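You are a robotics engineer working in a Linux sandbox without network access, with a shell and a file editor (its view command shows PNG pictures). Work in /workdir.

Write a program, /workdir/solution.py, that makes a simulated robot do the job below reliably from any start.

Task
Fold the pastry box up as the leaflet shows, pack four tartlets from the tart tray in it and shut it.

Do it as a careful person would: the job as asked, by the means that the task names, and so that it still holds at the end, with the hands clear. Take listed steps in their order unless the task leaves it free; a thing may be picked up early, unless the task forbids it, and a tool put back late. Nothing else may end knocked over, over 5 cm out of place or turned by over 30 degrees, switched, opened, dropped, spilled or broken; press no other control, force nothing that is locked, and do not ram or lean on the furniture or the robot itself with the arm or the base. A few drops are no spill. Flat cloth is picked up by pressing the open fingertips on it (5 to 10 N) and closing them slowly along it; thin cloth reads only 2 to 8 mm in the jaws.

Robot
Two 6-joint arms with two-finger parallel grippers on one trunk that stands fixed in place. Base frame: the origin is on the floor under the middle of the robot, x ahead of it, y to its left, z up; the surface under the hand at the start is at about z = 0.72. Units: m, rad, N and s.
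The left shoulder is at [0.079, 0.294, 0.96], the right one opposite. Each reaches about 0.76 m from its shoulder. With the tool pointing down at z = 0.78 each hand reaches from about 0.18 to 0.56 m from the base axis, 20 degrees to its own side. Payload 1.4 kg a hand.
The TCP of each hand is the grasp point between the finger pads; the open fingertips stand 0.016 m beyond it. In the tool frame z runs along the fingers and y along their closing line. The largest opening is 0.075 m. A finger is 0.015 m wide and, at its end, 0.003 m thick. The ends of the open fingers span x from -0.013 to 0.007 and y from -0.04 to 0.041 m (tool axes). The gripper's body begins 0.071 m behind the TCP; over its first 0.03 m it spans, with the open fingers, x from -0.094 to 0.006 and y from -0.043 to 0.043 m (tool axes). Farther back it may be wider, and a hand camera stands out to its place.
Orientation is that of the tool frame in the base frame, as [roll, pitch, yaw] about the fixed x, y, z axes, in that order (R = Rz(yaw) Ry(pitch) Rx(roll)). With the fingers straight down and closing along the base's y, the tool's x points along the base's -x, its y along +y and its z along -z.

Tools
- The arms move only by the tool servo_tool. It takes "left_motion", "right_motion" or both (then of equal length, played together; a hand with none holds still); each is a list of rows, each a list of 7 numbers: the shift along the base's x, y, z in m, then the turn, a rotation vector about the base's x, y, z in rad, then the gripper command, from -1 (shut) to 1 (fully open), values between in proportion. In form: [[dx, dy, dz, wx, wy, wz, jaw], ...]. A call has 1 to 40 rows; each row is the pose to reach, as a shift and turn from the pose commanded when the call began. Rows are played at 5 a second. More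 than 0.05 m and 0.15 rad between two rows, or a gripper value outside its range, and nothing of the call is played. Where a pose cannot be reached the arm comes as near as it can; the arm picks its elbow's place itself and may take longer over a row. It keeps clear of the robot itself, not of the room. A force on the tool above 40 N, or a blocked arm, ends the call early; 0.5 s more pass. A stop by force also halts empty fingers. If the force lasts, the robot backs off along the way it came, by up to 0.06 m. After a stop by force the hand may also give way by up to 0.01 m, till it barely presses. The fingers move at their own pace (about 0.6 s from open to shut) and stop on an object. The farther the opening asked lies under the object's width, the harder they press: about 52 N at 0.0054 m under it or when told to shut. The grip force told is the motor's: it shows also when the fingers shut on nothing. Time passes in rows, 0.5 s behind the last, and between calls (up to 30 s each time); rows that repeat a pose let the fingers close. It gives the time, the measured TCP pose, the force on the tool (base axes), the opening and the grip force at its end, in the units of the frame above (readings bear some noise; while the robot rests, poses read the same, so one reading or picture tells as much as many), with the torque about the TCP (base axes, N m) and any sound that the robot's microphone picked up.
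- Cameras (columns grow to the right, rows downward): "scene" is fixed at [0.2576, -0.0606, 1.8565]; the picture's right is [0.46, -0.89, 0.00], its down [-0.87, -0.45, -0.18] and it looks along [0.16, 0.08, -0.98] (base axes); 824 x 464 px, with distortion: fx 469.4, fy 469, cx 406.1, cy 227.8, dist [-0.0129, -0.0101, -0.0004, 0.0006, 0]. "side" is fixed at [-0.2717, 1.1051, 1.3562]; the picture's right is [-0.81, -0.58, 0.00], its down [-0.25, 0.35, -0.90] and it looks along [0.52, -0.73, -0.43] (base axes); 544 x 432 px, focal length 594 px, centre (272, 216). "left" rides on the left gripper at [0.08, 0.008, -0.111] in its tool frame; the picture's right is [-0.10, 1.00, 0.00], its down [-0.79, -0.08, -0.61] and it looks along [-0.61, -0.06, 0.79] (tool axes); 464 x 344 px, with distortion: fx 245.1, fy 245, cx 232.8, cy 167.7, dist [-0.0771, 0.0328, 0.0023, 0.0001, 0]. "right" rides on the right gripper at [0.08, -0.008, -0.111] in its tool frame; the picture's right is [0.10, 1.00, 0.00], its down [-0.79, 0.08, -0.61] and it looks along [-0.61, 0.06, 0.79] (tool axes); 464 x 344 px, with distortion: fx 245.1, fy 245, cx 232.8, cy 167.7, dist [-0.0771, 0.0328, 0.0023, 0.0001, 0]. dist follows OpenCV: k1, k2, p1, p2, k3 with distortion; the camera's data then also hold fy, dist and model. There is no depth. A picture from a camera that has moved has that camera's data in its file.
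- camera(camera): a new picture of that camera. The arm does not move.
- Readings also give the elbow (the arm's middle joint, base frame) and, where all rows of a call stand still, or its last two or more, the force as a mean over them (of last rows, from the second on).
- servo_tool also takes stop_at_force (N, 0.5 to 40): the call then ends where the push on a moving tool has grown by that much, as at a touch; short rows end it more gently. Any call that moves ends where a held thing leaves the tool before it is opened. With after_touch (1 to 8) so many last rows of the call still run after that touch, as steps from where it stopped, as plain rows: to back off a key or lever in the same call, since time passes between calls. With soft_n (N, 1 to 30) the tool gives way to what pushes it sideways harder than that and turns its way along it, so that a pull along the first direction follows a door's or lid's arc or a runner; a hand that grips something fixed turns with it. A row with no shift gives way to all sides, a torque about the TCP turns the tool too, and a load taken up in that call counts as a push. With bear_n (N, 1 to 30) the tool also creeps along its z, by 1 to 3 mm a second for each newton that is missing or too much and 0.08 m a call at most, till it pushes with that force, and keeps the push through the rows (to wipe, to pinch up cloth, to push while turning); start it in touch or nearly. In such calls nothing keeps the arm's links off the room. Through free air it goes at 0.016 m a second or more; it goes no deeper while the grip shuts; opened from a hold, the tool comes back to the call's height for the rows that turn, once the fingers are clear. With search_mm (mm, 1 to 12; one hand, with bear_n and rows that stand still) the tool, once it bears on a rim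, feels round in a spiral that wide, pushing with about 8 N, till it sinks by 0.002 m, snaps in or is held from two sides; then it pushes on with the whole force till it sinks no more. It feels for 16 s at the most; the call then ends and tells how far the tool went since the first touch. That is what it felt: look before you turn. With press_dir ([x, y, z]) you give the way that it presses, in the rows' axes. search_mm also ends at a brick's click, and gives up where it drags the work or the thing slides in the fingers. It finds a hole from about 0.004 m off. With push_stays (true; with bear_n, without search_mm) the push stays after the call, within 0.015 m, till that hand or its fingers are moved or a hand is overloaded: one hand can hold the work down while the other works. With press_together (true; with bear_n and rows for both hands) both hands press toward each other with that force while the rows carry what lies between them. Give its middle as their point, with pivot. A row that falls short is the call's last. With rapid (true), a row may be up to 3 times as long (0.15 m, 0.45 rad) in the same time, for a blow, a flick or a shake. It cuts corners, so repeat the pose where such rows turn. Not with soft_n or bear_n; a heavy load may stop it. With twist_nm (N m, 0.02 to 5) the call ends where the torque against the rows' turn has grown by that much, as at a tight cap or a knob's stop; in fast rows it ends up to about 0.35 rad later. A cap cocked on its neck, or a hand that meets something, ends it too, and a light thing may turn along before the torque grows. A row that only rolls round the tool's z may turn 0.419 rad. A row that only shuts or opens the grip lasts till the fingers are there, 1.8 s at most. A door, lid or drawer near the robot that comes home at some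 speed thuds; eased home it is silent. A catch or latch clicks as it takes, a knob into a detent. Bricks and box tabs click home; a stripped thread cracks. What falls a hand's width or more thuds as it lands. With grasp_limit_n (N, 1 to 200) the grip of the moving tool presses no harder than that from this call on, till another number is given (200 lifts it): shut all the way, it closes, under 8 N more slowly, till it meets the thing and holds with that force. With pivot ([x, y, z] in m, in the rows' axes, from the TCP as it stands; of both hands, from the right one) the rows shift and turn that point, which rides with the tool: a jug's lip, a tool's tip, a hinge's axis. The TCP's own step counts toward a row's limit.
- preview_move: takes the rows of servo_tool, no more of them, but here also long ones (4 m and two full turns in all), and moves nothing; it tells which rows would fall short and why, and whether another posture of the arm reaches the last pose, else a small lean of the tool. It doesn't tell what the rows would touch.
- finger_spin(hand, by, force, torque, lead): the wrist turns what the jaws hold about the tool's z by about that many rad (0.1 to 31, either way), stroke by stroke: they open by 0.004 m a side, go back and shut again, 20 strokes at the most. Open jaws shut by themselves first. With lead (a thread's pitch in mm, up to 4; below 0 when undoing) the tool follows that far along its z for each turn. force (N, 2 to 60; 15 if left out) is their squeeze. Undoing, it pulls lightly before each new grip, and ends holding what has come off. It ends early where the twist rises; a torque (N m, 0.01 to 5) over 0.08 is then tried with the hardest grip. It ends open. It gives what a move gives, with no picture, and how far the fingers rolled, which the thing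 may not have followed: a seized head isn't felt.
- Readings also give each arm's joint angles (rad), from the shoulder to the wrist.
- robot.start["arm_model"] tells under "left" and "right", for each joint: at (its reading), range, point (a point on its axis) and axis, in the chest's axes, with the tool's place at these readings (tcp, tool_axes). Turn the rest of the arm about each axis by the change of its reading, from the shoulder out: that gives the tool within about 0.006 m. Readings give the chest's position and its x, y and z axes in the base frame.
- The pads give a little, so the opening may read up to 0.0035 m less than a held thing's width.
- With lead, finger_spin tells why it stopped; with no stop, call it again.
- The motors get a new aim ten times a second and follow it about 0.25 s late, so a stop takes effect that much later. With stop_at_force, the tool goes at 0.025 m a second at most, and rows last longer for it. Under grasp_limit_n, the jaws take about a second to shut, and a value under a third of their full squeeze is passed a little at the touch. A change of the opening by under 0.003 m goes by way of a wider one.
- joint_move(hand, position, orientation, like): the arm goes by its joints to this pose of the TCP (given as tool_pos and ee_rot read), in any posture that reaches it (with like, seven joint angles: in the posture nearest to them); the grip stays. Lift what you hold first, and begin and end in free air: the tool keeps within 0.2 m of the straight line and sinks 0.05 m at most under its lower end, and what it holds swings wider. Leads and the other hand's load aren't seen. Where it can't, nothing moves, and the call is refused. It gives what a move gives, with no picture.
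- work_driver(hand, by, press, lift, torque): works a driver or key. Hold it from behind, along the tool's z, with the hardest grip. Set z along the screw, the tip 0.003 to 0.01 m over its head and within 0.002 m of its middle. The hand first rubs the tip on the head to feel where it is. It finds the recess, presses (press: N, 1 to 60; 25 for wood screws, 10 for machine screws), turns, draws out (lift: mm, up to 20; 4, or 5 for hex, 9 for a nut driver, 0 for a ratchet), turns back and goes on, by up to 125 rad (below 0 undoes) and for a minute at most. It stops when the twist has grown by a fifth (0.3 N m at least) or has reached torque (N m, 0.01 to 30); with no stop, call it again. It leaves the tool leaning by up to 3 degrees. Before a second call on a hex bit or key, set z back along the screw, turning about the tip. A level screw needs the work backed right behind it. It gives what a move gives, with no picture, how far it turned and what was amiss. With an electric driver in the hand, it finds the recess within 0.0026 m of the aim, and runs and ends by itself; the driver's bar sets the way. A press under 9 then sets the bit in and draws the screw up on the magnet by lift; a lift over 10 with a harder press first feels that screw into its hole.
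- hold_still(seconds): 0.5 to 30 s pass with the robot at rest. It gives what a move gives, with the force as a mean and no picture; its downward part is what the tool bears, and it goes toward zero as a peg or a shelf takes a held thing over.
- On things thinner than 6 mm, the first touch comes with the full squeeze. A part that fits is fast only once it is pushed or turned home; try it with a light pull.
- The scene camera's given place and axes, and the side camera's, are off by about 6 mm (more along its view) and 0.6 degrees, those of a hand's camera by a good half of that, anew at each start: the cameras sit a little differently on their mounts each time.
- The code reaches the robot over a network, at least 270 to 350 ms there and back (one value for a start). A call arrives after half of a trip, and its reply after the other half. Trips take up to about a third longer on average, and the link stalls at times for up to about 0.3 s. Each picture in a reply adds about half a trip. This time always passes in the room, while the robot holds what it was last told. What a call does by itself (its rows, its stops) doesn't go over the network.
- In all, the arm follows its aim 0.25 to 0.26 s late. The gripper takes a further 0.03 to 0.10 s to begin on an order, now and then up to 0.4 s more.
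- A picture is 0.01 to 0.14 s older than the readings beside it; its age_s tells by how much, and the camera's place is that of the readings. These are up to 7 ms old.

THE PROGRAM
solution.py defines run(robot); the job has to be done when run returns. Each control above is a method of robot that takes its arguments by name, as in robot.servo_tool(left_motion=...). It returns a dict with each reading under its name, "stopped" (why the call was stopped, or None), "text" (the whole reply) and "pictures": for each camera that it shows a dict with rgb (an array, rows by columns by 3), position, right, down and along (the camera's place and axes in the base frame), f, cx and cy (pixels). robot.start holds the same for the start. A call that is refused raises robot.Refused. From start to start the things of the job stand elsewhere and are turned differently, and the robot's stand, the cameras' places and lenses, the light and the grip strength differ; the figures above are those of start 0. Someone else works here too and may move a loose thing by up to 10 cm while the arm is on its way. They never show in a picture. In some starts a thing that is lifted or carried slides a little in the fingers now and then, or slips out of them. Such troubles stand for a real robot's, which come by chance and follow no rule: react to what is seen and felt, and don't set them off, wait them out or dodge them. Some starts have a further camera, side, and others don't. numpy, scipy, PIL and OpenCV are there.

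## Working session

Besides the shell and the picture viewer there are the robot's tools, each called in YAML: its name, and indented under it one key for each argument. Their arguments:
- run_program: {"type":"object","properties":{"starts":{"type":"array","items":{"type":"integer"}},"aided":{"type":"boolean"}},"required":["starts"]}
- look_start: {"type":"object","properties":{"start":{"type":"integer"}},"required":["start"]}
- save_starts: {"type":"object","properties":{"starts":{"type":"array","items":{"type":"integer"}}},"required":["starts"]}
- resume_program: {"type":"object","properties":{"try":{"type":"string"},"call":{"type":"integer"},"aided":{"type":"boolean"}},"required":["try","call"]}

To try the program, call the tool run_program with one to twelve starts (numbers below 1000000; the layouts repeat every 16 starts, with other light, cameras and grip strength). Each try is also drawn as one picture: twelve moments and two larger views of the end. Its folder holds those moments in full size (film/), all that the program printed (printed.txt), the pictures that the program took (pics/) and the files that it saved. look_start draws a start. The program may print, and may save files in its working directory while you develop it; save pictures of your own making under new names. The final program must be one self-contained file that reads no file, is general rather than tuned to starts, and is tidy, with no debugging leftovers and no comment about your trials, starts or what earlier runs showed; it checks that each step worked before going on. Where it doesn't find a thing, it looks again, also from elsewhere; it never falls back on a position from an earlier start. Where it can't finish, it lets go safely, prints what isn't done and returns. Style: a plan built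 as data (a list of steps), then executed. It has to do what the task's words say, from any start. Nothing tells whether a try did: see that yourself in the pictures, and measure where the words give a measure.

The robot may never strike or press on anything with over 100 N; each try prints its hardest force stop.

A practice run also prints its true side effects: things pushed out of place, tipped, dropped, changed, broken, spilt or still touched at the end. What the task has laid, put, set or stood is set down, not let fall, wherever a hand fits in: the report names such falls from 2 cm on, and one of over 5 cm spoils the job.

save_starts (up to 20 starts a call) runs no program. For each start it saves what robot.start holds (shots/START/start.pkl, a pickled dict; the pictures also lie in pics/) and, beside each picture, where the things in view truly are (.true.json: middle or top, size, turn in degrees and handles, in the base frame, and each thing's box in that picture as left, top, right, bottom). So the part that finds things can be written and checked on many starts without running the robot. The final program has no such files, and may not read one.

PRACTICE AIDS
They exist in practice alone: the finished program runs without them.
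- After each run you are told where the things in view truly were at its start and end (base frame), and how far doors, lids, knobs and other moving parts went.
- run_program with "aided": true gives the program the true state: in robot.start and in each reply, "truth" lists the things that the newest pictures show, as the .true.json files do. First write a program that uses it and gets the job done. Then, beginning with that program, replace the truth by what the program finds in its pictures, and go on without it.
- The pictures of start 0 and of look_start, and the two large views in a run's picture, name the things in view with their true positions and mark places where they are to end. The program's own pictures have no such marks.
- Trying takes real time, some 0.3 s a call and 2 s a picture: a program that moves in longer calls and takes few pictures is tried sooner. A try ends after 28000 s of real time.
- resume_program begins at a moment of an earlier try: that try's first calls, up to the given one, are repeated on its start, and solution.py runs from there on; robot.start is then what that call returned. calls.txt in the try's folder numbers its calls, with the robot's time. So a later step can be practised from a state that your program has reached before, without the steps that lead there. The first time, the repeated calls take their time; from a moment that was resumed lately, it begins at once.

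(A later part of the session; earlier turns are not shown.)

run_program:
  starts: [53,56,61,58,50,49,54,57,62,48,55,63]
  aided: true

```text
start 53: the program ran to its end; ended at 1018 s after 427 calls; force stops 0; side effects: none; picture: runs/103_start53/film.png
truly, at the start (base frame, m): pastry box middle [0.329, 0.148, 0.721], turned -15.0 degrees; tartlet middle [0.476, -0.146, 0.733], turned 22.0 degrees; pastry box inside top [0.329, 0.15, 0.723], turned -15.0 degrees; tartlet middle [0.315, -0.308, 0.733], turned -47.0 degrees; tartlet middle [0.365, -0.25, 0.733], turned -24.0 degrees; tartlet middle [0.426, -0.204, 0.733], turned -1.0 degrees; pastry box front wall middle [0.301, 0.047, 0.721], turned to -0.0 degrees (shut 90.0, open 0.0); pastry box wall top middle [0.296, 0.026, 0.721], turned to 0.0 degrees (shut 90.0, open 0.0); pastry box inner wall middle [0.29, 0.005, 0.721], turned to 0.0 degrees (shut 90.0, open 0.0); pastry box left front ear middle [0.205, 0.072, 0.721], turned to 0.0 degrees (shut 90.0, open 0.0); pastry box right front ear middle [0.398, 0.02, 0.721], turned to 0.0 degrees (shut 90.0, open 0.0); pastry box left side middle [0.232, 0.175, 0.721], turned to 0.0 degrees (shut 90.0, open 0.0); pastry box right side middle [0.426, 0.122, 0.721], turned to 0.0 degrees (shut 90.0, open 0.0); tart tray middle [0.396, -0.227, 0.724], turned -47.0 degrees; pastry box back wall middle [0.357, 0.25, 0.721], turned to -0.0 degrees (shut 90.0, open 0.0); pastry box left back ear middle [0.26, 0.275, 0.721], turned to 0.0 degrees (shut 90.0, open 0.0)
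truly, at the end (base frame, m): pastry box middle [0.401, 0.171, 0.721], turned -12.0 degrees; tartlet middle [0.476, -0.146, 0.733], turned 22.0 degrees; pastry box inside top [0.401, 0.172, 0.723], turned -12.0 degrees; tartlet middle [0.315, -0.308, 0.733], turned -47.0 degrees; tartlet middle [0.365, -0.25, 0.733], turned -24.0 degrees; tartlet middle [0.426, -0.204, 0.733], turned -1.0 degrees; pump valve middle [0.22, -0.557, 0.73], turned -90.0 degrees; seal ring middle [0.295, -0.557, 0.724], turned -90.0 degrees; pump barrel middle [0.38, -0.557, 0.755], turned -90.0 degrees; hopper lid middle [0.31, -0.457, 0.736], turned -90.0 degrees; seal ring middle [0.295, -0.632, 0.724], turned -90.0 degrees; pastry box left lid wing middle [0.355, 0.393, 0.722], turned to 0.1 degrees (shut 90.0, open 0.0); piston middle [0.455, -0.557, 0.769], turned -90.0 degrees; dishcloth middle [0.265, 0.702, 0.725]; piston middle [0.455, -0.632, 0.769], turned -90.0 degrees; pastry box lid flap middle [0.464, 0.465, 0.722], turned to 0.0 degrees (shut 90.0, open 0.0)
truly, parts that move: pastry box front wall turns from 90 (shut) to 0 (open) degrees: -0 at the start, -0 to 91.8 on the way, 45.5 at the end; pastry box wall top turns from 90 (shut) to 0 (open) degrees: 0 at the start, -3.7 to 102.3 on the way, 29.3 at the end; pastry box inner wall turns from 90 (shut) to 0 (open) degrees: 0 at the start, -1.4 to 111.2 on the way, 24.5 at the end; pastry box left front ear turns from 90 (shut) to 0 (open) degrees: 0 at the start, -5 to 142.9 on the way, 73.4 at the end; pastry box right front ear turns from 90 (shut) to 0 (open) degrees: 0 at the start, -21.3 to 146.6 on the way, 78.6 at the end; pastry box left side turns from 90 (shut) to 0 (open) degrees: 0 at the start, -0.7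 to 137.9 on the way, 72.9 at the end; pastry box right side turns from 90 (shut) to 0 (open) degrees: 0 at the start, -0.3 to 143.4 on the way, 78.9 at the end; pastry box back wall turns from 90 (shut) to 0 (open) degrees: -0 at the start, -1.6 to 0.6 on the way, 0.2 at the end
Could not roll the inner wall over the ears and lock it: the tabs did not click. Not done: roll the inner wall over the ears and lock it; raise the back wall; raise the lid; fold the right wing in; fold the left wing in; fold the lid's flap in; bring the box to the tray; pack four tartlets; shut the lid.

start 56: the program ran to its end; ended at 847 s after 355 calls; force stops 0; side effects: none; picture: runs/103_start56/film.png
truly, at the start (base frame, m): pastry box middle [0.493, 0.166, 0.721], turned 14.0 degrees; tartlet middle [0.482, -0.107, 0.733], turned -77.0 degrees; pastry box inside top [0.492, 0.167, 0.723], turned 14.0 degrees; tartlet middle [0.632, -0.132, 0.733], turned -31.0 degrees; tartlet middle [0.406, -0.102, 0.733], turned -100.0 degrees; tartlet middle [0.556, -0.128, 0.733], turned -54.0 degrees; pastry box left side middle [0.395, 0.142, 0.721], turned to 0.0 degrees (shut 90.0, open 0.0); pastry box left front ear middle [0.42, 0.039, 0.721], turned to 0.0 degrees (shut 90.0, open 0.0); pastry box left back ear middle [0.371, 0.244, 0.721], turned to 0.0 degrees (shut 90.0, open 0.0); pastry box front wall middle [0.517, 0.063, 0.721], turned to -0.0 degrees (shut 90.0, open 0.0); pastry box wall top middle [0.522, 0.042, 0.721], turned to 0.0 degrees (shut 90.0, open 0.0); pastry box inner wall middle [0.527, 0.021, 0.721], turned to 0.0 degrees (shut 90.0, open 0.0); pastry box back wall middle [0.468, 0.268, 0.721], turned to -0.0 degrees (shut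 90.0, open 0.0); pastry box left lid wing middle [0.356, 0.347, 0.721], turned to 0.0 degrees (shut 90.0, open 0.0); tart tray middle [0.519, -0.117, 0.724], turned -100.0 degrees; pastry box right side middle [0.59, 0.189, 0.721], turned to 0.0 degrees (shut 90.0, open 0.0)
truly, at the end (base frame, m): pastry box middle [0.392, 0.186, 0.721], turned -13.0 degrees; tartlet middle [0.482, -0.107, 0.733], turned -77.0 degrees; pastry box inside top [0.393, 0.188, 0.723], turned -13.0 degrees; tartlet middle [0.632, -0.132, 0.733], turned -31.0 degrees; tartlet middle [0.406, -0.102, 0.733], turned -100.0 degrees; tartlet middle [0.556, -0.128, 0.733], turned -54.0 degrees; pump valve middle [0.37, -0.507, 0.73], turned -90.0 degrees; pastry box left lid wing middle [0.349, 0.409, 0.722], turned to 0.1 degrees (shut 90.0, open 0.0); seal ring middle [0.445, -0.507, 0.724], turned -90.0 degrees; seal ring middle [0.445, -0.582, 0.724], turned -90.0 degrees; pastry box lid flap middle [0.459, 0.479, 0.722], turned to 0.0 degrees (shut 90.0, open 0.0); hopper lid middle [0.46, -0.407, 0.736], turned -90.0 degrees; pastry box lid middle [0.438, 0.386, 0.722], turned to -0.3 degrees (shut 90.0, open 0.0); pastry box left back ear middle [0.348, 0.286, 0.744], turned to 78.1 degrees (shut 90.0, open 0.0); pump barrel middle [0.53, -0.507, 0.755], turned -90.0 degrees; push bar middle [0.352, -0.75, 0.732], turned -90.0 degrees
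truly, parts that move: pastry box left side turns from 90 (shut) to 0 (open) degrees: 0 at the start, -1 to 146.2 on the way, 78.5 at the end; pastry box left front ear turns from 90 (shut) to 0 (open) degrees: 0 at the start, -27.9 to 148.4 on the way, 77.3 at the end; pastry box left back ear turns from 90 (shut) to 0 (open) degrees: 0 at the start, -28.5 to 151.4 on the way, 78.1 at the end; pastry box front wall turns from 90 (shut) to 0 (open) degrees: -0 at the start, -0 to 89.9 on the way, 50.4 at the end; pastry box wall top turns from 90 (shut) to 0 (open) degrees: 0 at the start, -2.2 to 104.4 on the way, 19.9 at the end; pastry box inner wall turns from 90 (shut) to 0 (open) degrees: 0 at the start, 0 to 91.4 on the way, 29.3 at the end; pastry box back wall turns from 90 (shut) to 0 (open) degrees: -0 at the start, -1.3 to 0.9 on the way, 0.2 at the end; pastry box left lid wing turns from 90 (shut) to 0 (open) degrees: 0 at the start, 0 to 0.1 on the way, 0.1 at the end
Could not roll the inner wall over the ears and lock it: the tabs did not click. Not done: roll the inner wall over the ears and lock it; raise the back wall; raise the lid; fold the right wing in; fold the left wing in; fold the lid's flap in; bring the box to the tray; pack four tartlets; shut the lid.

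start 61: the program ran to its end; ended at 903 s after 375 calls; force stops 0; side effects: none; picture: runs/103_start61/film.png
truly, at the start (base frame, m): pastry box middle [0.431, 0.116, 0.721], turned -174.0 degrees; tartlet middle [0.642, -0.248, 0.733], turned -40.0 degrees; pastry box inside top [0.431, 0.114, 0.723], turned -174.0 degrees; tartlet middle [0.49, -0.259, 0.733], turned -86.0 degrees; tartlet middle [0.717, -0.235, 0.733], turned -17.0 degrees; tartlet middle [0.566, -0.246, 0.733], turned -63.0 degrees; pastry box lid flap middle [0.461, -0.184, 0.721], turned to 0.0 degrees (shut 90.0, open 0.0); pastry box right side middle [0.332, 0.106, 0.721], turned to 0.0 degrees (shut 90.0, open 0.0); pastry box right back ear middle [0.342, 0.002, 0.721], turned to 0.0 degrees (shut 90.0, open 0.0); pastry box right lid wing middle [0.362, -0.1, 0.721], turned to 0.0 degrees (shut 90.0, open 0.0); pastry box lid middle [0.452, -0.088, 0.721], turned to 0.0 degrees (shut 90.0, open 0.0); pastry box right front ear middle [0.321, 0.211, 0.721], turned to 0.0 degrees (shut 90.0, open 0.0); pastry box back wall middle [0.442, 0.011, 0.721], turned to -0.0 degrees (shut 90.0, open 0.0); tart tray middle [0.604, -0.247, 0.724], turned -86.0 degrees; hopper lid middle [0.41, -0.507, 0.736], turned -90.0 degrees; pastry box left lid wing middle [0.543, -0.082, 0.721], turned to 0.0 degrees (shut 90.0, open 0.0)
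truly, at the end (base frame, m): pastry box middle [0.384, 0.2, 0.722], turned -13.0 degrees; tartlet middle [0.642, -0.248, 0.733], turned -40.0 degrees; pastry box inside top [0.384, 0.202, 0.723], turned -13.0 degrees; tartlet middle [0.49, -0.259, 0.733], turned -86.0 degrees; tartlet middle [0.717, -0.235, 0.733], turned -17.0 degrees; tartlet middle [0.566, -0.246, 0.733], turned -63.0 degrees; pump valve middle [0.32, -0.607, 0.73], turned -90.0 degrees; pastry box left lid wing middle [0.343, 0.423, 0.722], turned to 0.4 degrees (shut 90.0, open 0.0); dishcloth middle [0.365, 0.652, 0.725]; hopper lid middle [0.41, -0.507, 0.736], turned -90.0 degrees; seal ring middle [0.395, -0.607, 0.724], turned -90.0 degrees; pastry box lid flap middle [0.453, 0.493, 0.722], turned to 0.0 degrees (shut 90.0, open 0.0); pastry box lid middle [0.431, 0.4, 0.721], turned to 1.2 degrees (shut 90.0, open 0.0); pastry box left back ear middle [0.34, 0.301, 0.745], turned to 76.0 degrees (shut 90.0, open 0.0); seal ring middle [0.395, -0.682, 0.724], turned -90.0 degrees; pump barrel middle [0.48, -0.607, 0.755], turned -90.0 degrees
truly, parts that move: pastry box lid flap turns from 90 (shut) to 0 (open) degrees: 0 at the start, 0 to 0 on the way, 0 at the end; pastry box right side turns from 90 (shut) to 0 (open) degrees: 0 at the start, -2 to 140 on the way, 72.6 at the end; pastry box right back ear turns from 90 (shut) to 0 (open) degrees: 0 at the start, -10.3 to 158.5 on the way, 82.9 at the end; pastry box right lid wing turns from 90 (shut) to 0 (open) degrees: 0 at the start, 0 to 1 on the way, 0.8 at the end; pastry box lid turns from 90 (shut) to 0 (open) degrees: 0 at the start, -0.4 to 3.1 on the way, 1.2 at the end; pastry box right front ear turns from 90 (shut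) to 0 (open) degrees: 0 at the start, -8.2 to 145.2 on the way, 76.5 at the end; pastry box back wall turns from 90 (shut) to 0 (open) degrees: -0 at the start, -5.7 to 1.5 on the way, -1.5 at the end; pastry box left lid wing turns from 90 (shut) to 0 (open) degrees: 0 at the start, 0 to 0.5 on the way, 0.4 at the end
Could not roll the inner wall over the ears and lock it: the tabs did not click. Not done: roll the inner wall over the ears and lock it; raise the back wall; raise the lid; fold the right wing in; fold the left wing in; fold the lid's flap in; bring the box to the tray; pack four tartlets; shut the lid.

start 58: the program ran to its end; ended at 1229 s after 540 calls; force stops 0; side effects: none; picture: runs/103_start58/film.png
truly, at the start (base frame, m): pastry box middle [0.467, 0.17, 0.721], turned -21.0 degrees; tartlet middle [0.509, -0.157, 0.733], turned -117.0 degrees; pastry box inside top [0.468, 0.171, 0.723], turned -21.0 degrees; tartlet middle [0.454, -0.104, 0.733], turned -140.0 degrees; tartlet middle [0.607, -0.273, 0.733], turned -71.0 degrees; tartlet middle [0.552, -0.22, 0.733], turned -94.0 degrees; pastry box left front ear middle [0.336, 0.106, 0.721], turned to 0.0 degrees (shut 90.0, open 0.0); pastry box wall top middle [0.422, 0.051, 0.721], turned to 0.0 degrees (shut 90.0, open 0.0); pastry box front wall middle [0.43, 0.071, 0.721], turned to -0.0 degrees (shut 90.0, open 0.0); pastry box inner wall middle [0.414, 0.031, 0.721], turned to 0.0 degrees (shut 90.0, open 0.0); pastry box left side middle [0.374, 0.205, 0.721], turned to 0.0 degrees (shut 90.0, open 0.0); pastry box right front ear middle [0.523, 0.035, 0.721], turned to 0.0 degrees (shut 90.0, open 0.0); pastry box left back ear middle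 [0.411, 0.303, 0.721], turned to 0.0 degrees (shut 90.0, open 0.0); pump valve middle [0.37, -0.507, 0.73], turned -90.0 degrees; pastry box right side middle [0.561, 0.134, 0.721], turned to 0.0 degrees (shut 90.0, open 0.0); pastry box back wall middle [0.505, 0.268, 0.721], turned to -0.0 degrees (shut 90.0, open 0.0)
truly, at the end (base frame, m): pastry box middle [0.383, 0.062, 0.721], turned -1.0 degrees; tartlet middle [0.423, 0.106, 0.732], turned -38.0 degrees; pastry box inside top [0.383, 0.064, 0.723], turned -1.0 degrees; tartlet middle [0.355, 0.101, 0.732], turned -62.0 degrees; tartlet middle [0.415, 0.032, 0.732], turned 3.0 degrees; tartlet middle [0.351, 0.031, 0.732], turned -131.0 degrees; pump valve middle [0.37, -0.507, 0.73], turned -90.0 degrees; seal ring middle [0.445, -0.507, 0.724], turned -90.0 degrees; seal ring middle [0.445, -0.582, 0.724], turned -90.0 degrees; hopper lid middle [0.46, -0.407, 0.736], turned -90.0 degrees; push bar middle [0.352, -0.75, 0.732], turned -90.0 degrees; pump barrel middle [0.53, -0.507, 0.755], turned -90.0 degrees; dishcloth middle [0.415, 0.752, 0.725]; piston middle [0.605, -0.507, 0.769], turned -90.0 degrees; piston middle [0.605, -0.582, 0.769], turned -90.0 degrees; jam filler base middle [0.509, -0.75, 0.753], turned -90.0 degrees
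truly, parts that move: pastry box left front ear turns from 90 (shut) to 0 (open) degrees: 0 at the start, -23.8 to 148.6 on the way, 89.5 at the end; pastry box wall top turns from 90 (shut) to 0 (open) degrees: 0 at the start, -0.1 to 96.5 on the way, 82.1 at the end; pastry box front wall turns from 90 (shut) to 0 (open) degrees: -0 at the start, -0 to 91.7 on the way, 89.2 at the end; pastry box inner wall turns from 90 (shut) to 0 (open) degrees: 0 at the start, 0 to 111.1 on the way, 96.7 at the end; pastry box left side turns from 90 (shut) to 0 (open) degrees: 0 at the start, -0.3 to 144.3 on the way, 89.6 at the end; pastry box right front ear turns from 90 (shut) to 0 (open) degrees: 0 at the start, -7.9 to 149.9 on the way, 89.5 at the end; pastry box left back ear turns from 90 (shut) to 0 (open) degrees: 0 at the start, -24.7 to 156.4 on the way, 89.4 at the end; pastry box right side turns from 90 (shut) to 0 (open) degrees: 0 at the start, -0.2 to 139.9 on the way, 90.5 at the end

start 50: the program ran to its end; ended at 883 s after 349 calls; force stops 0; side effects: none; picture: runs/103_start50/film.png
truly, at the start (base frame, m): pastry box middle [0.46, 0.165, 0.721], turned -7.0 degrees; tartlet middle [0.564, -0.1, 0.733], turned 74.0 degrees; pastry box inside top [0.46, 0.167, 0.723], turned -7.0 degrees; tartlet middle [0.418, -0.059, 0.733], turned 120.0 degrees; tartlet middle [0.489, -0.087, 0.733], turned 97.0 degrees; tartlet middle [0.342, -0.047, 0.733], turned 143.0 degrees; pastry box left front ear middle [0.348, 0.072, 0.721], turned to 0.0 degrees (shut 90.0, open 0.0); pastry box left side middle [0.361, 0.177, 0.721], turned to 0.0 degrees (shut 90.0, open 0.0); tart tray middle [0.453, -0.073, 0.724], turned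 74.0 degrees; pastry box front wall middle [0.448, 0.061, 0.721], turned to -0.0 degrees (shut 90.0, open 0.0); pastry box wall top middle [0.445, 0.039, 0.721], turned to 0.0 degrees (shut 90.0, open 0.0); pastry box inner wall middle [0.442, 0.018, 0.721], turned to 0.0 degrees (shut 90.0, open 0.0); pastry box left back ear middle [0.373, 0.281, 0.721], turned to 0.0 degrees (shut 90.0, open 0.0); hopper lid middle [0.41, -0.357, 0.736], turned -90.0 degrees; pastry box back wall middle [0.473, 0.27, 0.721], turned to -0.0 degrees (shut 90.0, open 0.0); pastry box right front ear middle [0.547, 0.048, 0.721], turned to 0.0 degrees (shut 90.0, open 0.0)
truly, at the end (base frame, m): pastry box middle [0.386, 0.168, 0.721], turned -9.0 degrees; tartlet middle [0.566, -0.108, 0.733], turned 82.0 degrees; pastry box inside top [0.387, 0.169, 0.723], turned -9.0 degrees; tartlet middle [0.416, -0.085, 0.733], turned 127.0 degrees; tartlet middle [0.489, -0.104, 0.733], turned 105.0 degrees; tartlet middle [0.339, -0.081, 0.733], turned 150.0 degrees; pump valve middle [0.32, -0.457, 0.73], turned -90.0 degrees; seal ring middle [0.395, -0.532, 0.724], turned -90.0 degrees; pastry box left lid wing middle [0.33, 0.387, 0.722], turned to 0.3 degrees (shut 90.0, open 0.0); seal ring middle [0.395, -0.457, 0.724], turned -90.0 degrees; push bar middle [0.302, -0.7, 0.732], turned -90.0 degrees; pastry box lid flap middle [0.435, 0.465, 0.722], turned to 0.0 degrees (shut 90.0, open 0.0); pump barrel middle [0.48, -0.457, 0.755], turned -90.0 degrees; pastry box lid middle [0.419, 0.37, 0.722], turned to -0.3 degrees (shut 90.0, open 0.0); hopper lid middle [0.41, -0.357, 0.736], turned -90.0 degrees; pastry box left back ear middle [0.334, 0.265, 0.745], turned to 76.4 degrees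 (shut 90.0, open 0.0)
truly, parts that move: pastry box left front ear turns from 90 (shut) to 0 (open) degrees: 0 at the start, -1.1 to 143.4 on the way, 75 at the end; pastry box left side turns from 90 (shut) to 0 (open) degrees: 0 at the start, -1.2 to 134.6 on the way, 72.4 at the end; pastry box front wall turns from 90 (shut) to 0 (open) degrees: -0 at the start, -0 to 89.2 on the way, 50.3 at the end; pastry box wall top turns from 90 (shut) to 0 (open) degrees: 0 at the start, -0.9 to 37.3 on the way, 10.3 at the end; pastry box inner wall turns from 90 (shut) to 0 (open) degrees: 0 at the start, 0 to 73.9 on the way, 27 at the end; pastry box left back ear turns from 90 (shut) to 0 (open) degrees: 0 at the start, -0.5 to 149.8 on the way, 76.4 at the end; pastry box back wall turns from 90 (shut) to 0 (open) degrees: -0 at the start, -1.9 to 3 on the way, 0.2 at the end; pastry box right front ear turns from 90 (shut) to 0 (open) degrees: 0 at the start, -6.9 to 146.1 on the way, 76.1 at the end
Could not roll the inner wall over the ears and lock it: the tabs did not click. Not done: roll the inner wall over the ears and lock it; raise the back wall; raise the lid; fold the right wing in; fold the left wing in; fold the lid's flap in; bring the box to the tray; pack four tartlets; shut the lid.

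start 49: the program ran to its end; ended at 948 s after 399 calls; force stops 1, the hardest at 40 N; side effects: none; picture: runs/103_start49/film.png
truly, at the start (base frame, m): pastry box middle [0.283, 0.138, 0.721], turned 21.0 degrees; tartlet middle [0.472, -0.081, 0.733], turned -27.0 degrees; pastry box inside top [0.282, 0.14, 0.723], turned 21.0 degrees; tartlet middle [0.542, -0.051, 0.733], turned -4.0 degrees; tartlet middle [0.326, -0.127, 0.733], turned -73.0 degrees; tartlet middle [0.397, -0.096, 0.733], turned -50.0 degrees; pump valve middle [0.22, -0.457, 0.73], turned -90.0 degrees; seal ring middle [0.295, -0.457, 0.724], turned -90.0 degrees; pump barrel middle [0.38, -0.457, 0.755], turned -90.0 degrees; seal ring middle [0.295, -0.532, 0.724], turned -90.0 degrees; pastry box right side middle [0.377, 0.174, 0.721], turned to 0.0 degrees (shut 90.0, open 0.0); pastry box front wall middle [0.32, 0.04, 0.721], turned to -0.0 degrees (shut 90.0, open 0.0); hopper lid middle [0.31, -0.357, 0.736], turned -90.0 degrees; pastry box wall top middle [0.328, 0.019, 0.721], turned to 0.0 degrees (shut 90.0, open 0.0); pastry box right front ear middle [0.414, 0.074, 0.721], turned to 0.0 degrees (shut 90.0, open 0.0); pastry box inner wall middle [0.336, -0.001, 0.721], turned to 0.0 degrees (shut 90.0, open 0.0)
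truly, at the end (base frame, m): pastry box middle [0.398, 0.165, 0.721], turned -15.0 degrees; tartlet middle [0.475, -0.094, 0.733], turned -29.0 degrees; pastry box inside top [0.398, 0.166, 0.723], turned -15.0 degrees; tartlet middle [0.547, -0.067, 0.733], turned -6.0 degrees; tartlet middle [0.328, -0.132, 0.733], turned -76.0 degrees; tartlet middle [0.4, -0.105, 0.733], turned -52.0 degrees; seal ring middle [0.295, -0.532, 0.724], turned -90.0 degrees; pump valve middle [0.22, -0.457, 0.73], turned -90.0 degrees; seal ring middle [0.295, -0.457, 0.724], turned -90.0 degrees; pump barrel middle [0.38, -0.457, 0.755], turned -90.0 degrees; pastry box left lid wing middle [0.364, 0.389, 0.722], turned to 0.5 degrees (shut 90.0, open 0.0); hopper lid middle [0.31, -0.357, 0.736], turned -90.0 degrees; push bar middle [0.202, -0.7, 0.732], turned -90.0 degrees; piston middle [0.455, -0.532, 0.769], turned -90.0 degrees; piston middle [0.455, -0.457, 0.769], turned -90.0 degrees; jam filler base middle [0.359, -0.7, 0.753], turned -90.0 degrees
truly, parts that move: pastry box right side turns from 90 (shut) to 0 (open) degrees: 0 at the start, -0.3 to 143.2 on the way, 82.1 at the end; pastry box front wall turns from 90 (shut) to 0 (open) degrees: -0 at the start, -0 to 90.8 on the way, 52 at the end; pastry box wall top turns from 90 (shut) to 0 (open) degrees: 0 at the start, -5.2 to 98.7 on the way, 17.2 at the end; pastry box right front ear turns from 90 (shut) to 0 (open) degrees: 0 at the start, -20.6 to 148.2 on the way, 84.1 at the end; pastry box inner wall turns from 90 (shut) to 0 (open) degrees: 0 at the start, 0 to 94.5 on the way, 32.2 at the end; pastry box lid flap turns from 90 (shut) to 0 (open) degrees: 0 at the start, 0 to 0 on the way, 0 at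 the end; pastry box right lid wing turns from 90 (shut) to 0 (open) degrees: 0 at the start, 0 to 0.3 on the way, 0.2 at the end; pastry box lid turns from 90 (shut) to 0 (open) degrees: 0 at the start, -0.2 to 9.6 on the way, -0 at the end
Could not roll the inner wall over the ears and lock it: the tabs did not click. Not done: roll the inner wall over the ears and lock it; raise the back wall; raise the lid; fold the right wing in; fold the left wing in; fold the lid's flap in; bring the box to the tray; pack four tartlets; shut the lid.

start 54: the program ran to its end; ended at 1210 s after 524 calls; force stops 0; side effects: none; picture: runs/103_start54/film.png
truly, at the start (base frame, m): pastry box middle [0.465, 0.142, 0.721], turned -3.0 degrees; tartlet middle [0.422, -0.109, 0.733], turned -98.0 degrees; pastry box inside top [0.465, 0.144, 0.723], turned -3.0 degrees; tartlet middle [0.499, -0.111, 0.733], turned -75.0 degrees; tartlet middle [0.649, -0.132, 0.733], turned -29.0 degrees; tartlet middle [0.573, -0.13, 0.733], turned -52.0 degrees; pastry box left side middle [0.365, 0.148, 0.721], turned to 0.0 degrees (shut 90.0, open 0.0); pastry box left back ear middle [0.371, 0.252, 0.721], turned to 0.0 degrees (shut 90.0, open 0.0); pastry box back wall middle [0.47, 0.247, 0.721], turned to -0.0 degrees (shut 90.0, open 0.0); pastry box left front ear middle [0.359, 0.042, 0.721], turned to 0.0 degrees (shut 90.0, open 0.0); pastry box left lid wing middle [0.385, 0.355, 0.721], turned to 0.0 degrees (shut 90.0, open 0.0); pastry box front wall middle [0.459, 0.037, 0.721], turned to -0.0 degrees (shut 90.0, open 0.0); pastry box wall top middle [0.457, 0.015, 0.721], turned to 0.0 degrees (shut 90.0, open 0.0); pastry box lid middle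 [0.476, 0.347, 0.721], turned to 0.0 degrees (shut 90.0, open 0.0); pastry box right side middle [0.565, 0.136, 0.721], turned to 0.0 degrees (shut 90.0, open 0.0); pastry box inner wall middle [0.456, -0.006, 0.721], turned to 0.0 degrees (shut 90.0, open 0.0)
truly, at the end (base frame, m): pastry box middle [0.382, 0.059, 0.721], turned 0.0 degrees; tartlet middle [0.43, 0.1, 0.732], turned -11.0 degrees; pastry box inside top [0.382, 0.06, 0.723], turned 0.0 degrees; tartlet middle [0.352, 0.096, 0.732], turned -46.0 degrees; tartlet middle [0.41, 0.028, 0.732], turned 34.0 degrees; tartlet middle [0.351, 0.031, 0.732], turned -90.0 degrees; pump valve middle [0.37, -0.507, 0.73], turned -90.0 degrees; seal ring middle [0.445, -0.507, 0.724], turned -90.0 degrees; seal ring middle [0.445, -0.582, 0.724], turned -90.0 degrees; push bar middle [0.352, -0.75, 0.732], turned -90.0 degrees; hopper lid middle [0.46, -0.407, 0.736], turned -90.0 degrees; pump barrel middle [0.53, -0.507, 0.755], turned -90.0 degrees; dishcloth middle [0.415, 0.752, 0.725]; jam filler base middle [0.509, -0.75, 0.753], turned -90.0 degrees; piston middle [0.605, -0.507, 0.769], turned -90.0 degrees; piston middle [0.605, -0.582, 0.769], turned -90.0 degrees
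truly, parts that move: pastry box left side turns from 90 (shut) to 0 (open) degrees: 0 at the start, -0.3 to 137.6 on the way, 89.6 at the end; pastry box left back ear turns from 90 (shut) to 0 (open) degrees: 0 at the start, -4.5 to 146.6 on the way, 89.8 at the end; pastry box back wall turns from 90 (shut) to 0 (open) degrees: -0 at the start, -1.4 to 90.7 on the way, 86.3 at the end; pastry box left front ear turns from 90 (shut) to 0 (open) degrees: 0 at the start, -4.5 to 138.8 on the way, 89.5 at the end; pastry box left lid wing turns from 90 (shut) to 0 (open) degrees: 0 at the start, 0 to 144.7 on the way, 87 at the end; pastry box front wall turns from 90 (shut) to 0 (open) degrees: -0 at the start, -0 to 92 on the way, 89.3 at the end; pastry box wall top turns from 90 (shut) to 0 (open) degrees: 0 at the start, 0 to 93 on the way, 79.2 at the end; pastry box lid turns from 90 (shut) to 0 (open) degrees: 0 at the start, -0.1 to 96 on the way, 96 at the end

start 57: the program ran to its end; ended at 1591 s after 700 calls; force stops 9, the hardest at 43 N; side effects: none; picture: runs/103_start57/film.png
truly, at the start (base frame, m): pastry box middle [0.423, 0.003, 0.721], turned 8.0 degrees; tartlet middle [0.617, -0.223, 0.733], turned 126.0 degrees; pastry box inside top [0.423, 0.005, 0.723], turned 8.0 degrees; tartlet middle [0.541, -0.232, 0.733], turned 149.0 degrees; tartlet middle [0.689, -0.198, 0.733], turned 103.0 degrees; tartlet middle [0.468, -0.257, 0.733], turned 172.0 degrees; pastry box left side middle [0.324, -0.01, 0.721], turned to 0.0 degrees (shut 90.0, open 0.0); pastry box left back ear middle [0.31, 0.094, 0.721], turned to 0.0 degrees (shut 90.0, open 0.0); pastry box left front ear middle [0.338, -0.115, 0.721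], turned to 0.0 degrees (shut 90.0, open 0.0); pastry box back wall middle [0.409, 0.108, 0.721], turned to -0.0 degrees (shut 90.0, open 0.0); pastry box left lid wing middle [0.305, 0.197, 0.721], turned to 0.0 degrees (shut 90.0, open 0.0); pastry box front wall middle [0.437, -0.101, 0.721], turned to -0.0 degrees (shut 90.0, open 0.0); pastry box lid middle [0.395, 0.207, 0.721], turned to 0.0 degrees (shut 90.0, open 0.0); pastry box wall top middle [0.44, -0.123, 0.721], turned to 0.0 degrees (shut 90.0, open 0.0); pastry box inner wall middle [0.443, -0.144, 0.721], turned to 0.0 degrees (shut 90.0, open 0.0); hopper lid middle [0.46, -0.507, 0.736], turned -90.0 degrees
truly, at the end (base frame, m): pastry box middle [0.388, 0.07, 0.721], turned 2.0 degrees; tartlet middle [0.439, 0.062, 0.732], turned 64.0 degrees; pastry box inside top [0.388, 0.072, 0.723], turned 2.0 degrees; tartlet middle [0.35, 0.096, 0.732], turned -102.0 degrees; tartlet middle [0.352, 0.036, 0.732], turned 117.0 degrees; tartlet middle [0.413, 0.11, 0.732], turned -62.0 degrees; pump valve middle [0.37, -0.607, 0.73], turned -90.0 degrees; hopper lid middle [0.46, -0.507, 0.736], turned -90.0 degrees; seal ring middle [0.445, -0.607, 0.724], turned -90.0 degrees; dishcloth middle [0.415, 0.652, 0.725]; seal ring middle [0.445, -0.682, 0.724], turned -90.0 degrees; pump barrel middle [0.53, -0.607, 0.755], turned -90.0 degrees; pastry box left lid wing middle [0.308, 0.144, 0.829], turned to 87.1 degrees (shut 90.0, open 0.0); pastry box lid middle [0.385, 0.16, 0.83], turned to 52.7 degrees (shut 90.0, open 0.0); push bar middle [0.352, -0.85, 0.732], turned -90.0 degrees; pastry box lid flap middle [0.386, 0.131, 0.919], turned to 28.9 degrees (shut 90.0, open 0.0)
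truly, parts that move: pastry box left side turns from 90 (shut) to 0 (open) degrees: 0 at the start, -0.3 to 145.3 on the way, 88.6 at the end; pastry box left back ear turns from 90 (shut) to 0 (open) degrees: 0 at the start, -27.1 to 155.7 on the way, 88.6 at the end; pastry box left front ear turns from 90 (shut) to 0 (open) degrees: 0 at the start, -26.5 to 147.7 on the way, 89.4 at the end; pastry box back wall turns from 90 (shut) to 0 (open) degrees: -0 at the start, -1.5 to 90.7 on the way, 81 at the end; pastry box left lid wing turns from 90 (shut) to 0 (open) degrees: 0 at the start, 0 to 148 on the way, 87.1 at the end; pastry box front wall turns from 90 (shut) to 0 (open) degrees: -0 at the start, -0 to 92.1 on the way, 89.2 at the end; pastry box lid turns from 90 (shut) to 0 (open) degrees: 0 at the start, -2 to 88.1 on the way, 52.7 at the end; pastry box wall top turns from 90 (shut) to 0 (open) degrees: 0 at the start, 0 to 100.9 on the way, 85.5 at the end
Could not shut the lid: the fold did not stay. Not done: shut the lid.

start 62: the program ran to its end; ended at 1187 s after 515 calls; force stops 0; side effects: none; picture: runs/103_start62/film.png
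truly, at the start (base frame, m): pastry box middle [0.455, 0.301, 0.721], turned 19.0 degrees; tartlet middle [0.521, -0.086, 0.733], turned -94.0 degrees; pastry box inside top [0.454, 0.303, 0.723], turned 19.0 degrees; tartlet middle [0.657, -0.154, 0.733], turned -48.0 degrees; tartlet middle [0.586, -0.127, 0.733], turned -71.0 degrees; tartlet middle [0.45, -0.059, 0.733], turned -117.0 degrees; pump valve middle [0.37, -0.457, 0.73], turned -90.0 degrees; seal ring middle [0.445, -0.457, 0.724], turned -90.0 degrees; seal ring middle [0.445, -0.532, 0.724], turned -90.0 degrees; pump barrel middle [0.53, -0.457, 0.755], turned -90.0 degrees; hopper lid middle [0.46, -0.357, 0.736], turned -90.0 degrees; pastry box left front ear middle [0.395, 0.168, 0.721], turned to 0.0 degrees (shut 90.0, open 0.0); push bar middle [0.352, -0.7, 0.732], turned -90.0 degrees; pastry box left side middle [0.36, 0.269, 0.721], turned to 0.0 degrees (shut 90.0, open 0.0); piston middle [0.605, -0.457, 0.769], turned -90.0 degrees; piston middle [0.605, -0.532, 0.769], turned -90.0 degrees
truly, at the end (base frame, m): pastry box middle [0.371, 0.085, 0.721], turned 1.0 degrees; tartlet middle [0.405, 0.128, 0.732], turned -4.0 degrees; pastry box inside top [0.371, 0.086, 0.723], turned 1.0 degrees; tartlet middle [0.339, 0.123, 0.732], turned -56.0 degrees; tartlet middle [0.405, 0.055, 0.732], turned -66.0 degrees; tartlet middle [0.339, 0.051, 0.732], turned -89.0 degrees; pump valve middle [0.37, -0.457, 0.73], turned -90.0 degrees; seal ring middle [0.445, -0.532, 0.724], turned -90.0 degrees; push bar middle [0.352, -0.7, 0.732], turned -90.0 degrees; seal ring middle [0.445, -0.457, 0.724], turned -90.0 degrees; hopper lid middle [0.46, -0.357, 0.736], turned -90.0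 degrees; pump barrel middle [0.53, -0.457, 0.755], turned -90.0 degrees; jam filler base middle [0.509, -0.7, 0.753], turned -90.0 degrees; dishcloth middle [0.415, 0.802, 0.725]; piston middle [0.605, -0.532, 0.769], turned -90.0 degrees; piston middle [0.605, -0.457, 0.769], turned -90.0 degrees
truly, parts that move: pastry box left front ear turns from 90 (shut) to 0 (open) degrees: 0 at the start, -14.2 to 144.1 on the way, 89.4 at the end; pastry box left side turns from 90 (shut) to 0 (open) degrees: 0 at the start, -1.3 to 140.9 on the way, 89 at the end; pastry box left lid wing turns from 90 (shut) to 0 (open) degrees: 0 at the start, 0 to 148.9 on the way, 88.3 at the end; pastry box lid flap turns from 90 (shut) to 0 (open) degrees: 0 at the start, -8.5 to 105.2 on the way, 84.5 at the end; pastry box lid turns from 90 (shut) to 0 (open) degrees: 0 at the start, -1.3 to 94.4 on the way, 94.4 at the end; pastry box left back ear turns from 90 (shut) to 0 (open) degrees: 0 at the start, -16.5 to 151 on the way, 89.2 at the end; pastry box back wall turns from 90 (shut) to 0 (open) degrees: -0 at the start, -2.1 to 90.7 on the way, 85.9 at the end; pastry box right lid wing turns from 90 (shut) to 0 (open) degrees: 0 at the start, -2.5 to 148.2 on the way, 86.9 at the end

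start 48: the program ran to its end; ended at 935 s after 419 calls; force stops 0; side effects: none; picture: runs/103_start48/film.png
truly, at the start (base frame, m): pastry box middle [0.398, 0.245, 0.721], turned 11.0 degrees; tartlet middle [0.358, -0.016, 0.733], turned -123.0 degrees; pastry box inside top [0.397, 0.246, 0.723], turned 11.0 degrees; tartlet middle [0.554, -0.133, 0.733], turned -54.0 degrees; tartlet middle [0.427, -0.051, 0.733], turned -100.0 degrees; tartlet middle [0.486, -0.098, 0.733], turned -77.0 degrees; seal ring middle [0.395, -0.482, 0.724], turned -90.0 degrees; pump valve middle [0.32, -0.407, 0.73], turned -90.0 degrees; seal ring middle [0.395, -0.407, 0.724], turned -90.0 degrees; pastry box left side middle [0.299, 0.226, 0.721], turned to 0.0 degrees (shut 90.0, open 0.0); pastry box left front ear middle [0.32, 0.122, 0.721], turned to 0.0 degrees (shut 90.0, open 0.0); pump barrel middle [0.48, -0.407, 0.755], turned -90.0 degrees; pastry box front wall middle [0.418, 0.141, 0.721], turned to -0.0 degrees (shut 90.0, open 0.0); push bar middle [0.302, -0.65, 0.732], turned -90.0 degrees; pastry box wall top middle [0.422, 0.12, 0.721], turned to 0.0 degrees (shut 90.0, open 0.0); pastry box inner wall middle [0.426, 0.099, 0.721], turned to 0.0 degrees (shut 90.0, open 0.0)
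truly, at the end (base frame, m): pastry box middle [0.386, 0.174, 0.721], turned -13.0 degrees; tartlet middle [0.353, -0.032, 0.733], turned -119.0 degrees; pastry box inside top [0.386, 0.175, 0.723], turned -13.0 degrees; tartlet middle [0.555, -0.137, 0.733], turned -50.0 degrees; tartlet middle [0.423, -0.063, 0.733], turned -96.0 degrees; tartlet middle [0.485, -0.107, 0.733], turned -73.0 degrees; pump valve middle [0.32, -0.407, 0.73], turned -90.0 degrees; push bar middle [0.302, -0.65, 0.732], turned -90.0 degrees; seal ring middle [0.395, -0.482, 0.724], turned -90.0 degrees; pastry box left lid wing middle [0.346, 0.397, 0.722], turned to 0.2 degrees (shut 90.0, open 0.0); seal ring middle [0.395, -0.407, 0.724], turned -90.0 degrees; pastry box lid flap middle [0.456, 0.466, 0.722], turned to 0.0 degrees (shut 90.0, open 0.0); pump barrel middle [0.48, -0.407, 0.755], turned -90.0 degrees; pastry box lid middle [0.433, 0.373, 0.722], turned to -0.4 degrees (shut 90.0, open 0.0); jam filler base middle [0.459, -0.65, 0.753], turned -90.0 degrees; pastry box left back ear middle [0.344, 0.272, 0.743], turned to 83.8 degrees (shut 90.0, open 0.0)
truly, parts that move: pastry box left side turns from 90 (shut) to 0 (open) degrees: 0 at the start, -0.9 to 144.4 on the way, 81.3 at the end; pastry box left front ear turns from 90 (shut) to 0 (open) degrees: 0 at the start, -23.9 to 151.7 on the way, 80.2 at the end; pastry box front wall turns from 90 (shut) to 0 (open) degrees: -0 at the start, -0 to 92.1 on the way, 52.7 at the end; pastry box wall top turns from 90 (shut) to 0 (open) degrees: 0 at the start, -2.5 to 103.5 on the way, 21.4 at the end; pastry box inner wall turns from 90 (shut) to 0 (open) degrees: 0 at the start, -0.1 to 84.3 on the way, 29.2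 at the end; pastry box lid flap turns from 90 (shut) to 0 (open) degrees: 0 at the start, 0 to 0.1 on the way, 0 at the end; pastry box left lid wing turns from 90 (shut) to 0 (open) degrees: 0 at the start, 0 to 0.4 on the way, 0.2 at the end; pastry box lid turns from 90 (shut) to 0 (open) degrees: 0 at the start, -0.4 to 9.1 on the way, -0.4 at the end
Could not roll the inner wall over the ears and lock it: the tabs did not click. Not done: roll the inner wall over the ears and lock it; raise the back wall; raise the lid; fold the right wing in; fold the left wing in; fold the lid's flap in; bring the box to the tray; pack four tartlets; shut the lid.

start 55: the program ran to its end; ended at 1302 s after 545 calls; force stops 0; side effects: none; picture: runs/103_start55/film.png
truly, at the start (base frame, m): pastry box middle [0.352, -0.018, 0.721], turned -15.0 degrees; tartlet middle [0.374, -0.299, 0.733], turned 121.0 degrees; pastry box inside top [0.352, -0.016, 0.723], turned -15.0 degrees; tartlet middle [0.521, -0.337, 0.733], turned 75.0 degrees; tartlet middle [0.299, -0.287, 0.733], turned 144.0 degrees; tartlet middle [0.446, -0.326, 0.733], turned 98.0 degrees; pastry box left side middle [0.255, 0.008, 0.721], turned to 0.0 degrees (shut 90.0, open 0.0); pastry box left front ear middle [0.227, -0.094, 0.721], turned to 0.0 degrees (shut 90.0, open 0.0); pastry box front wall middle [0.324, -0.12, 0.721], turned to -0.0 degrees (shut 90.0, open 0.0); pastry box wall top middle [0.318, -0.141, 0.721], turned to 0.0 degrees (shut 90.0, open 0.0); pastry box left back ear middle [0.283, 0.109, 0.721], turned to 0.0 degrees (shut 90.0, open 0.0); pastry box inner wall middle [0.313, -0.161, 0.721], turned to 0.0 degrees (shut 90.0, open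 0.0); pastry box back wall middle [0.379, 0.084, 0.721], turned to -0.0 degrees (shut 90.0, open 0.0); pastry box right side middle [0.448, -0.044, 0.721], turned to 0.0 degrees (shut 90.0, open 0.0); tart tray middle [0.41, -0.312, 0.724], turned 75.0 degrees; pastry box right front ear middle [0.42, -0.146, 0.721], turned to 0.0 degrees (shut 90.0, open 0.0)
truly, at the end (base frame, m): pastry box middle [0.378, 0.066, 0.721], turned 0.0 degrees; tartlet middle [0.413, 0.108, 0.732], turned 116.0 degrees; pastry box inside top [0.378, 0.068, 0.723], turned 0.0 degrees; tartlet middle [0.349, 0.102, 0.732], turned 129.0 degrees; tartlet middle [0.411, 0.034, 0.732], turned -103.0 degrees; tartlet middle [0.345, 0.034, 0.732], turned 164.0 degrees; pump valve middle [0.27, -0.607, 0.73], turned -90.0 degrees; hopper lid middle [0.36, -0.507, 0.736], turned -90.0 degrees; seal ring middle [0.345, -0.607, 0.724], turned -90.0 degrees; dishcloth middle [0.315, 0.652, 0.725]; pump barrel middle [0.43, -0.607, 0.755], turned -90.0 degrees; seal ring middle [0.345, -0.682, 0.724], turned -90.0 degrees; piston middle [0.505, -0.607, 0.769], turned -90.0 degrees; tart tray middle [0.41, -0.312, 0.724], turned 75.0 degrees; piston middle [0.505, -0.682, 0.769], turned -90.0 degrees; cocoa bowl middle [0.332, 0.84, 0.747], turned -90.0 degrees
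truly, parts that move: pastry box left side turns from 90 (shut) to 0 (open) degrees: 0 at the start, -0.5 to 143 on the way, 89.5 at the end; pastry box left front ear turns from 90 (shut) to 0 (open) degrees: 0 at the start, -20.3 to 143.2 on the way, 89.5 at the end; pastry box front wall turns from 90 (shut) to 0 (open) degrees: -0 at the start, -0 to 91.2 on the way, 89.3 at the end; pastry box wall top turns from 90 (shut) to 0 (open) degrees: 0 at the start, 0 to 96.9 on the way, 79.2 at the end; pastry box left back ear turns from 90 (shut) to 0 (open) degrees: 0 at the start, -21.4 to 149 on the way, 89.9 at the end; pastry box inner wall turns from 90 (shut) to 0 (open) degrees: 0 at the start, 0 to 110.4 on the way, 99.5 at the end; pastry box back wall turns from 90 (shut) to 0 (open) degrees: -0 at the start, -1.5 to 90.7 on the way, 86.3 at the end; pastry box right side turns from 90 (shut) to 0 (open) degrees: 0 at the start, -0.3 to 143.3 on the way, 89.5 at the end

start 63: the program ran to its end; ended at 1333 s after 569 calls; force stops 0; side effects: none; picture: runs/103_start63/film.png
truly, at the start (base frame, m): pastry box middle [0.449, 0.165, 0.721], turned -23.0 degrees; tartlet middle [0.537, -0.273, 0.733], turned -54.0 degrees; pastry box inside top [0.45, 0.166, 0.723], turned -23.0 degrees; tartlet middle [0.464, -0.252, 0.733], turned -77.0 degrees; tartlet middle [0.387, -0.247, 0.733], turned -100.0 degrees; tartlet middle [0.613, -0.278, 0.733], turned -31.0 degrees; pastry box left front ear middle [0.316, 0.105, 0.721], turned to 0.0 degrees (shut 90.0, open 0.0); pump valve middle [0.37, -0.607, 0.73], turned -90.0 degrees; pastry box inner wall middle [0.392, 0.027, 0.721], turned to 0.0 degrees (shut 90.0,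 open 0.0); pastry box wall top middle [0.4, 0.047, 0.721], turned to 0.0 degrees (shut 90.0, open 0.0); pastry box front wall middle [0.409, 0.067, 0.721], turned to -0.0 degrees (shut 90.0, open 0.0); seal ring middle [0.445, -0.607, 0.724], turned -90.0 degrees; pastry box left side middle [0.357, 0.203, 0.721], turned to 0.0 degrees (shut 90.0, open 0.0); seal ring middle [0.445, -0.682, 0.724], turned -90.0 degrees; hopper lid middle [0.46, -0.507, 0.736], turned -90.0 degrees; pastry box right front ear middle [0.501, 0.028, 0.721], turned to 0.0 degrees (shut 90.0, open 0.0)
truly, at the end (base frame, m): pastry box middle [0.391, 0.061, 0.721], turned 0.0 degrees; tartlet middle [0.426, 0.098, 0.732], turned 0.0 degrees; pastry box inside top [0.391, 0.063, 0.723], turned 0.0 degrees; tartlet middle [0.36, 0.095, 0.732], turned -32.0 degrees; tartlet middle [0.423, 0.028, 0.732], turned 50.0 degrees; tartlet middle [0.361, 0.031, 0.732], turned -59.0 degrees; pump valve middle [0.37, -0.607, 0.73], turned -90.0 degrees; dishcloth middle [0.415, 0.652, 0.725]; hopper lid middle [0.46, -0.507, 0.736], turned -90.0 degrees; seal ring middle [0.445, -0.607, 0.724], turned -90.0 degrees; seal ring middle [0.445, -0.682, 0.724], turned -90.0 degrees; pump barrel middle [0.53, -0.607, 0.755], turned -90.0 degrees; push bar middle [0.352, -0.85, 0.732], turned -90.0 degrees; cocoa bowl middle [0.432, 0.84, 0.747], turned -90.0 degrees; piston middle [0.605, -0.607, 0.769], turned -90.0 degrees; pastry box left back ear middle [0.33, 0.145, 0.74], turned to 89.7 degrees (shut 90.0, open 0.0)
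truly, parts that move: pastry box left front ear turns from 90 (shut) to 0 (open) degrees: 0 at the start, -2.6 to 137.5 on the way, 89.5 at the end; pastry box inner wall turns from 90 (shut) to 0 (open) degrees: 0 at the start, 0 to 110.5 on the way, 97.7 at the end; pastry box wall top turns from 90 (shut) to 0 (open) degrees: 0 at the start, 0 to 97.5 on the way, 81 at the end; pastry box front wall turns from 90 (shut) to 0 (open) degrees: -0 at the start, -0 to 92.8 on the way, 89.3 at the end; pastry box left side turns from 90 (shut) to 0 (open) degrees: 0 at the start, -0.8 to 135.9 on the way, 89.6 at the end; pastry box right front ear turns from 90 (shut) to 0 (open) degrees: 0 at the start, -21.7 to 148.3 on the way, 89.5 at the end; pastry box left lid wing turns from 90 (shut) to 0 (open) degrees: 0 at the start, 0 to 143.6 on the way, 87 at the end; pastry box left back ear turns from 90 (shut) to 0 (open) degrees: 0 at the start, -1.2 to 158.4 on the way, 89.7 at the end
```

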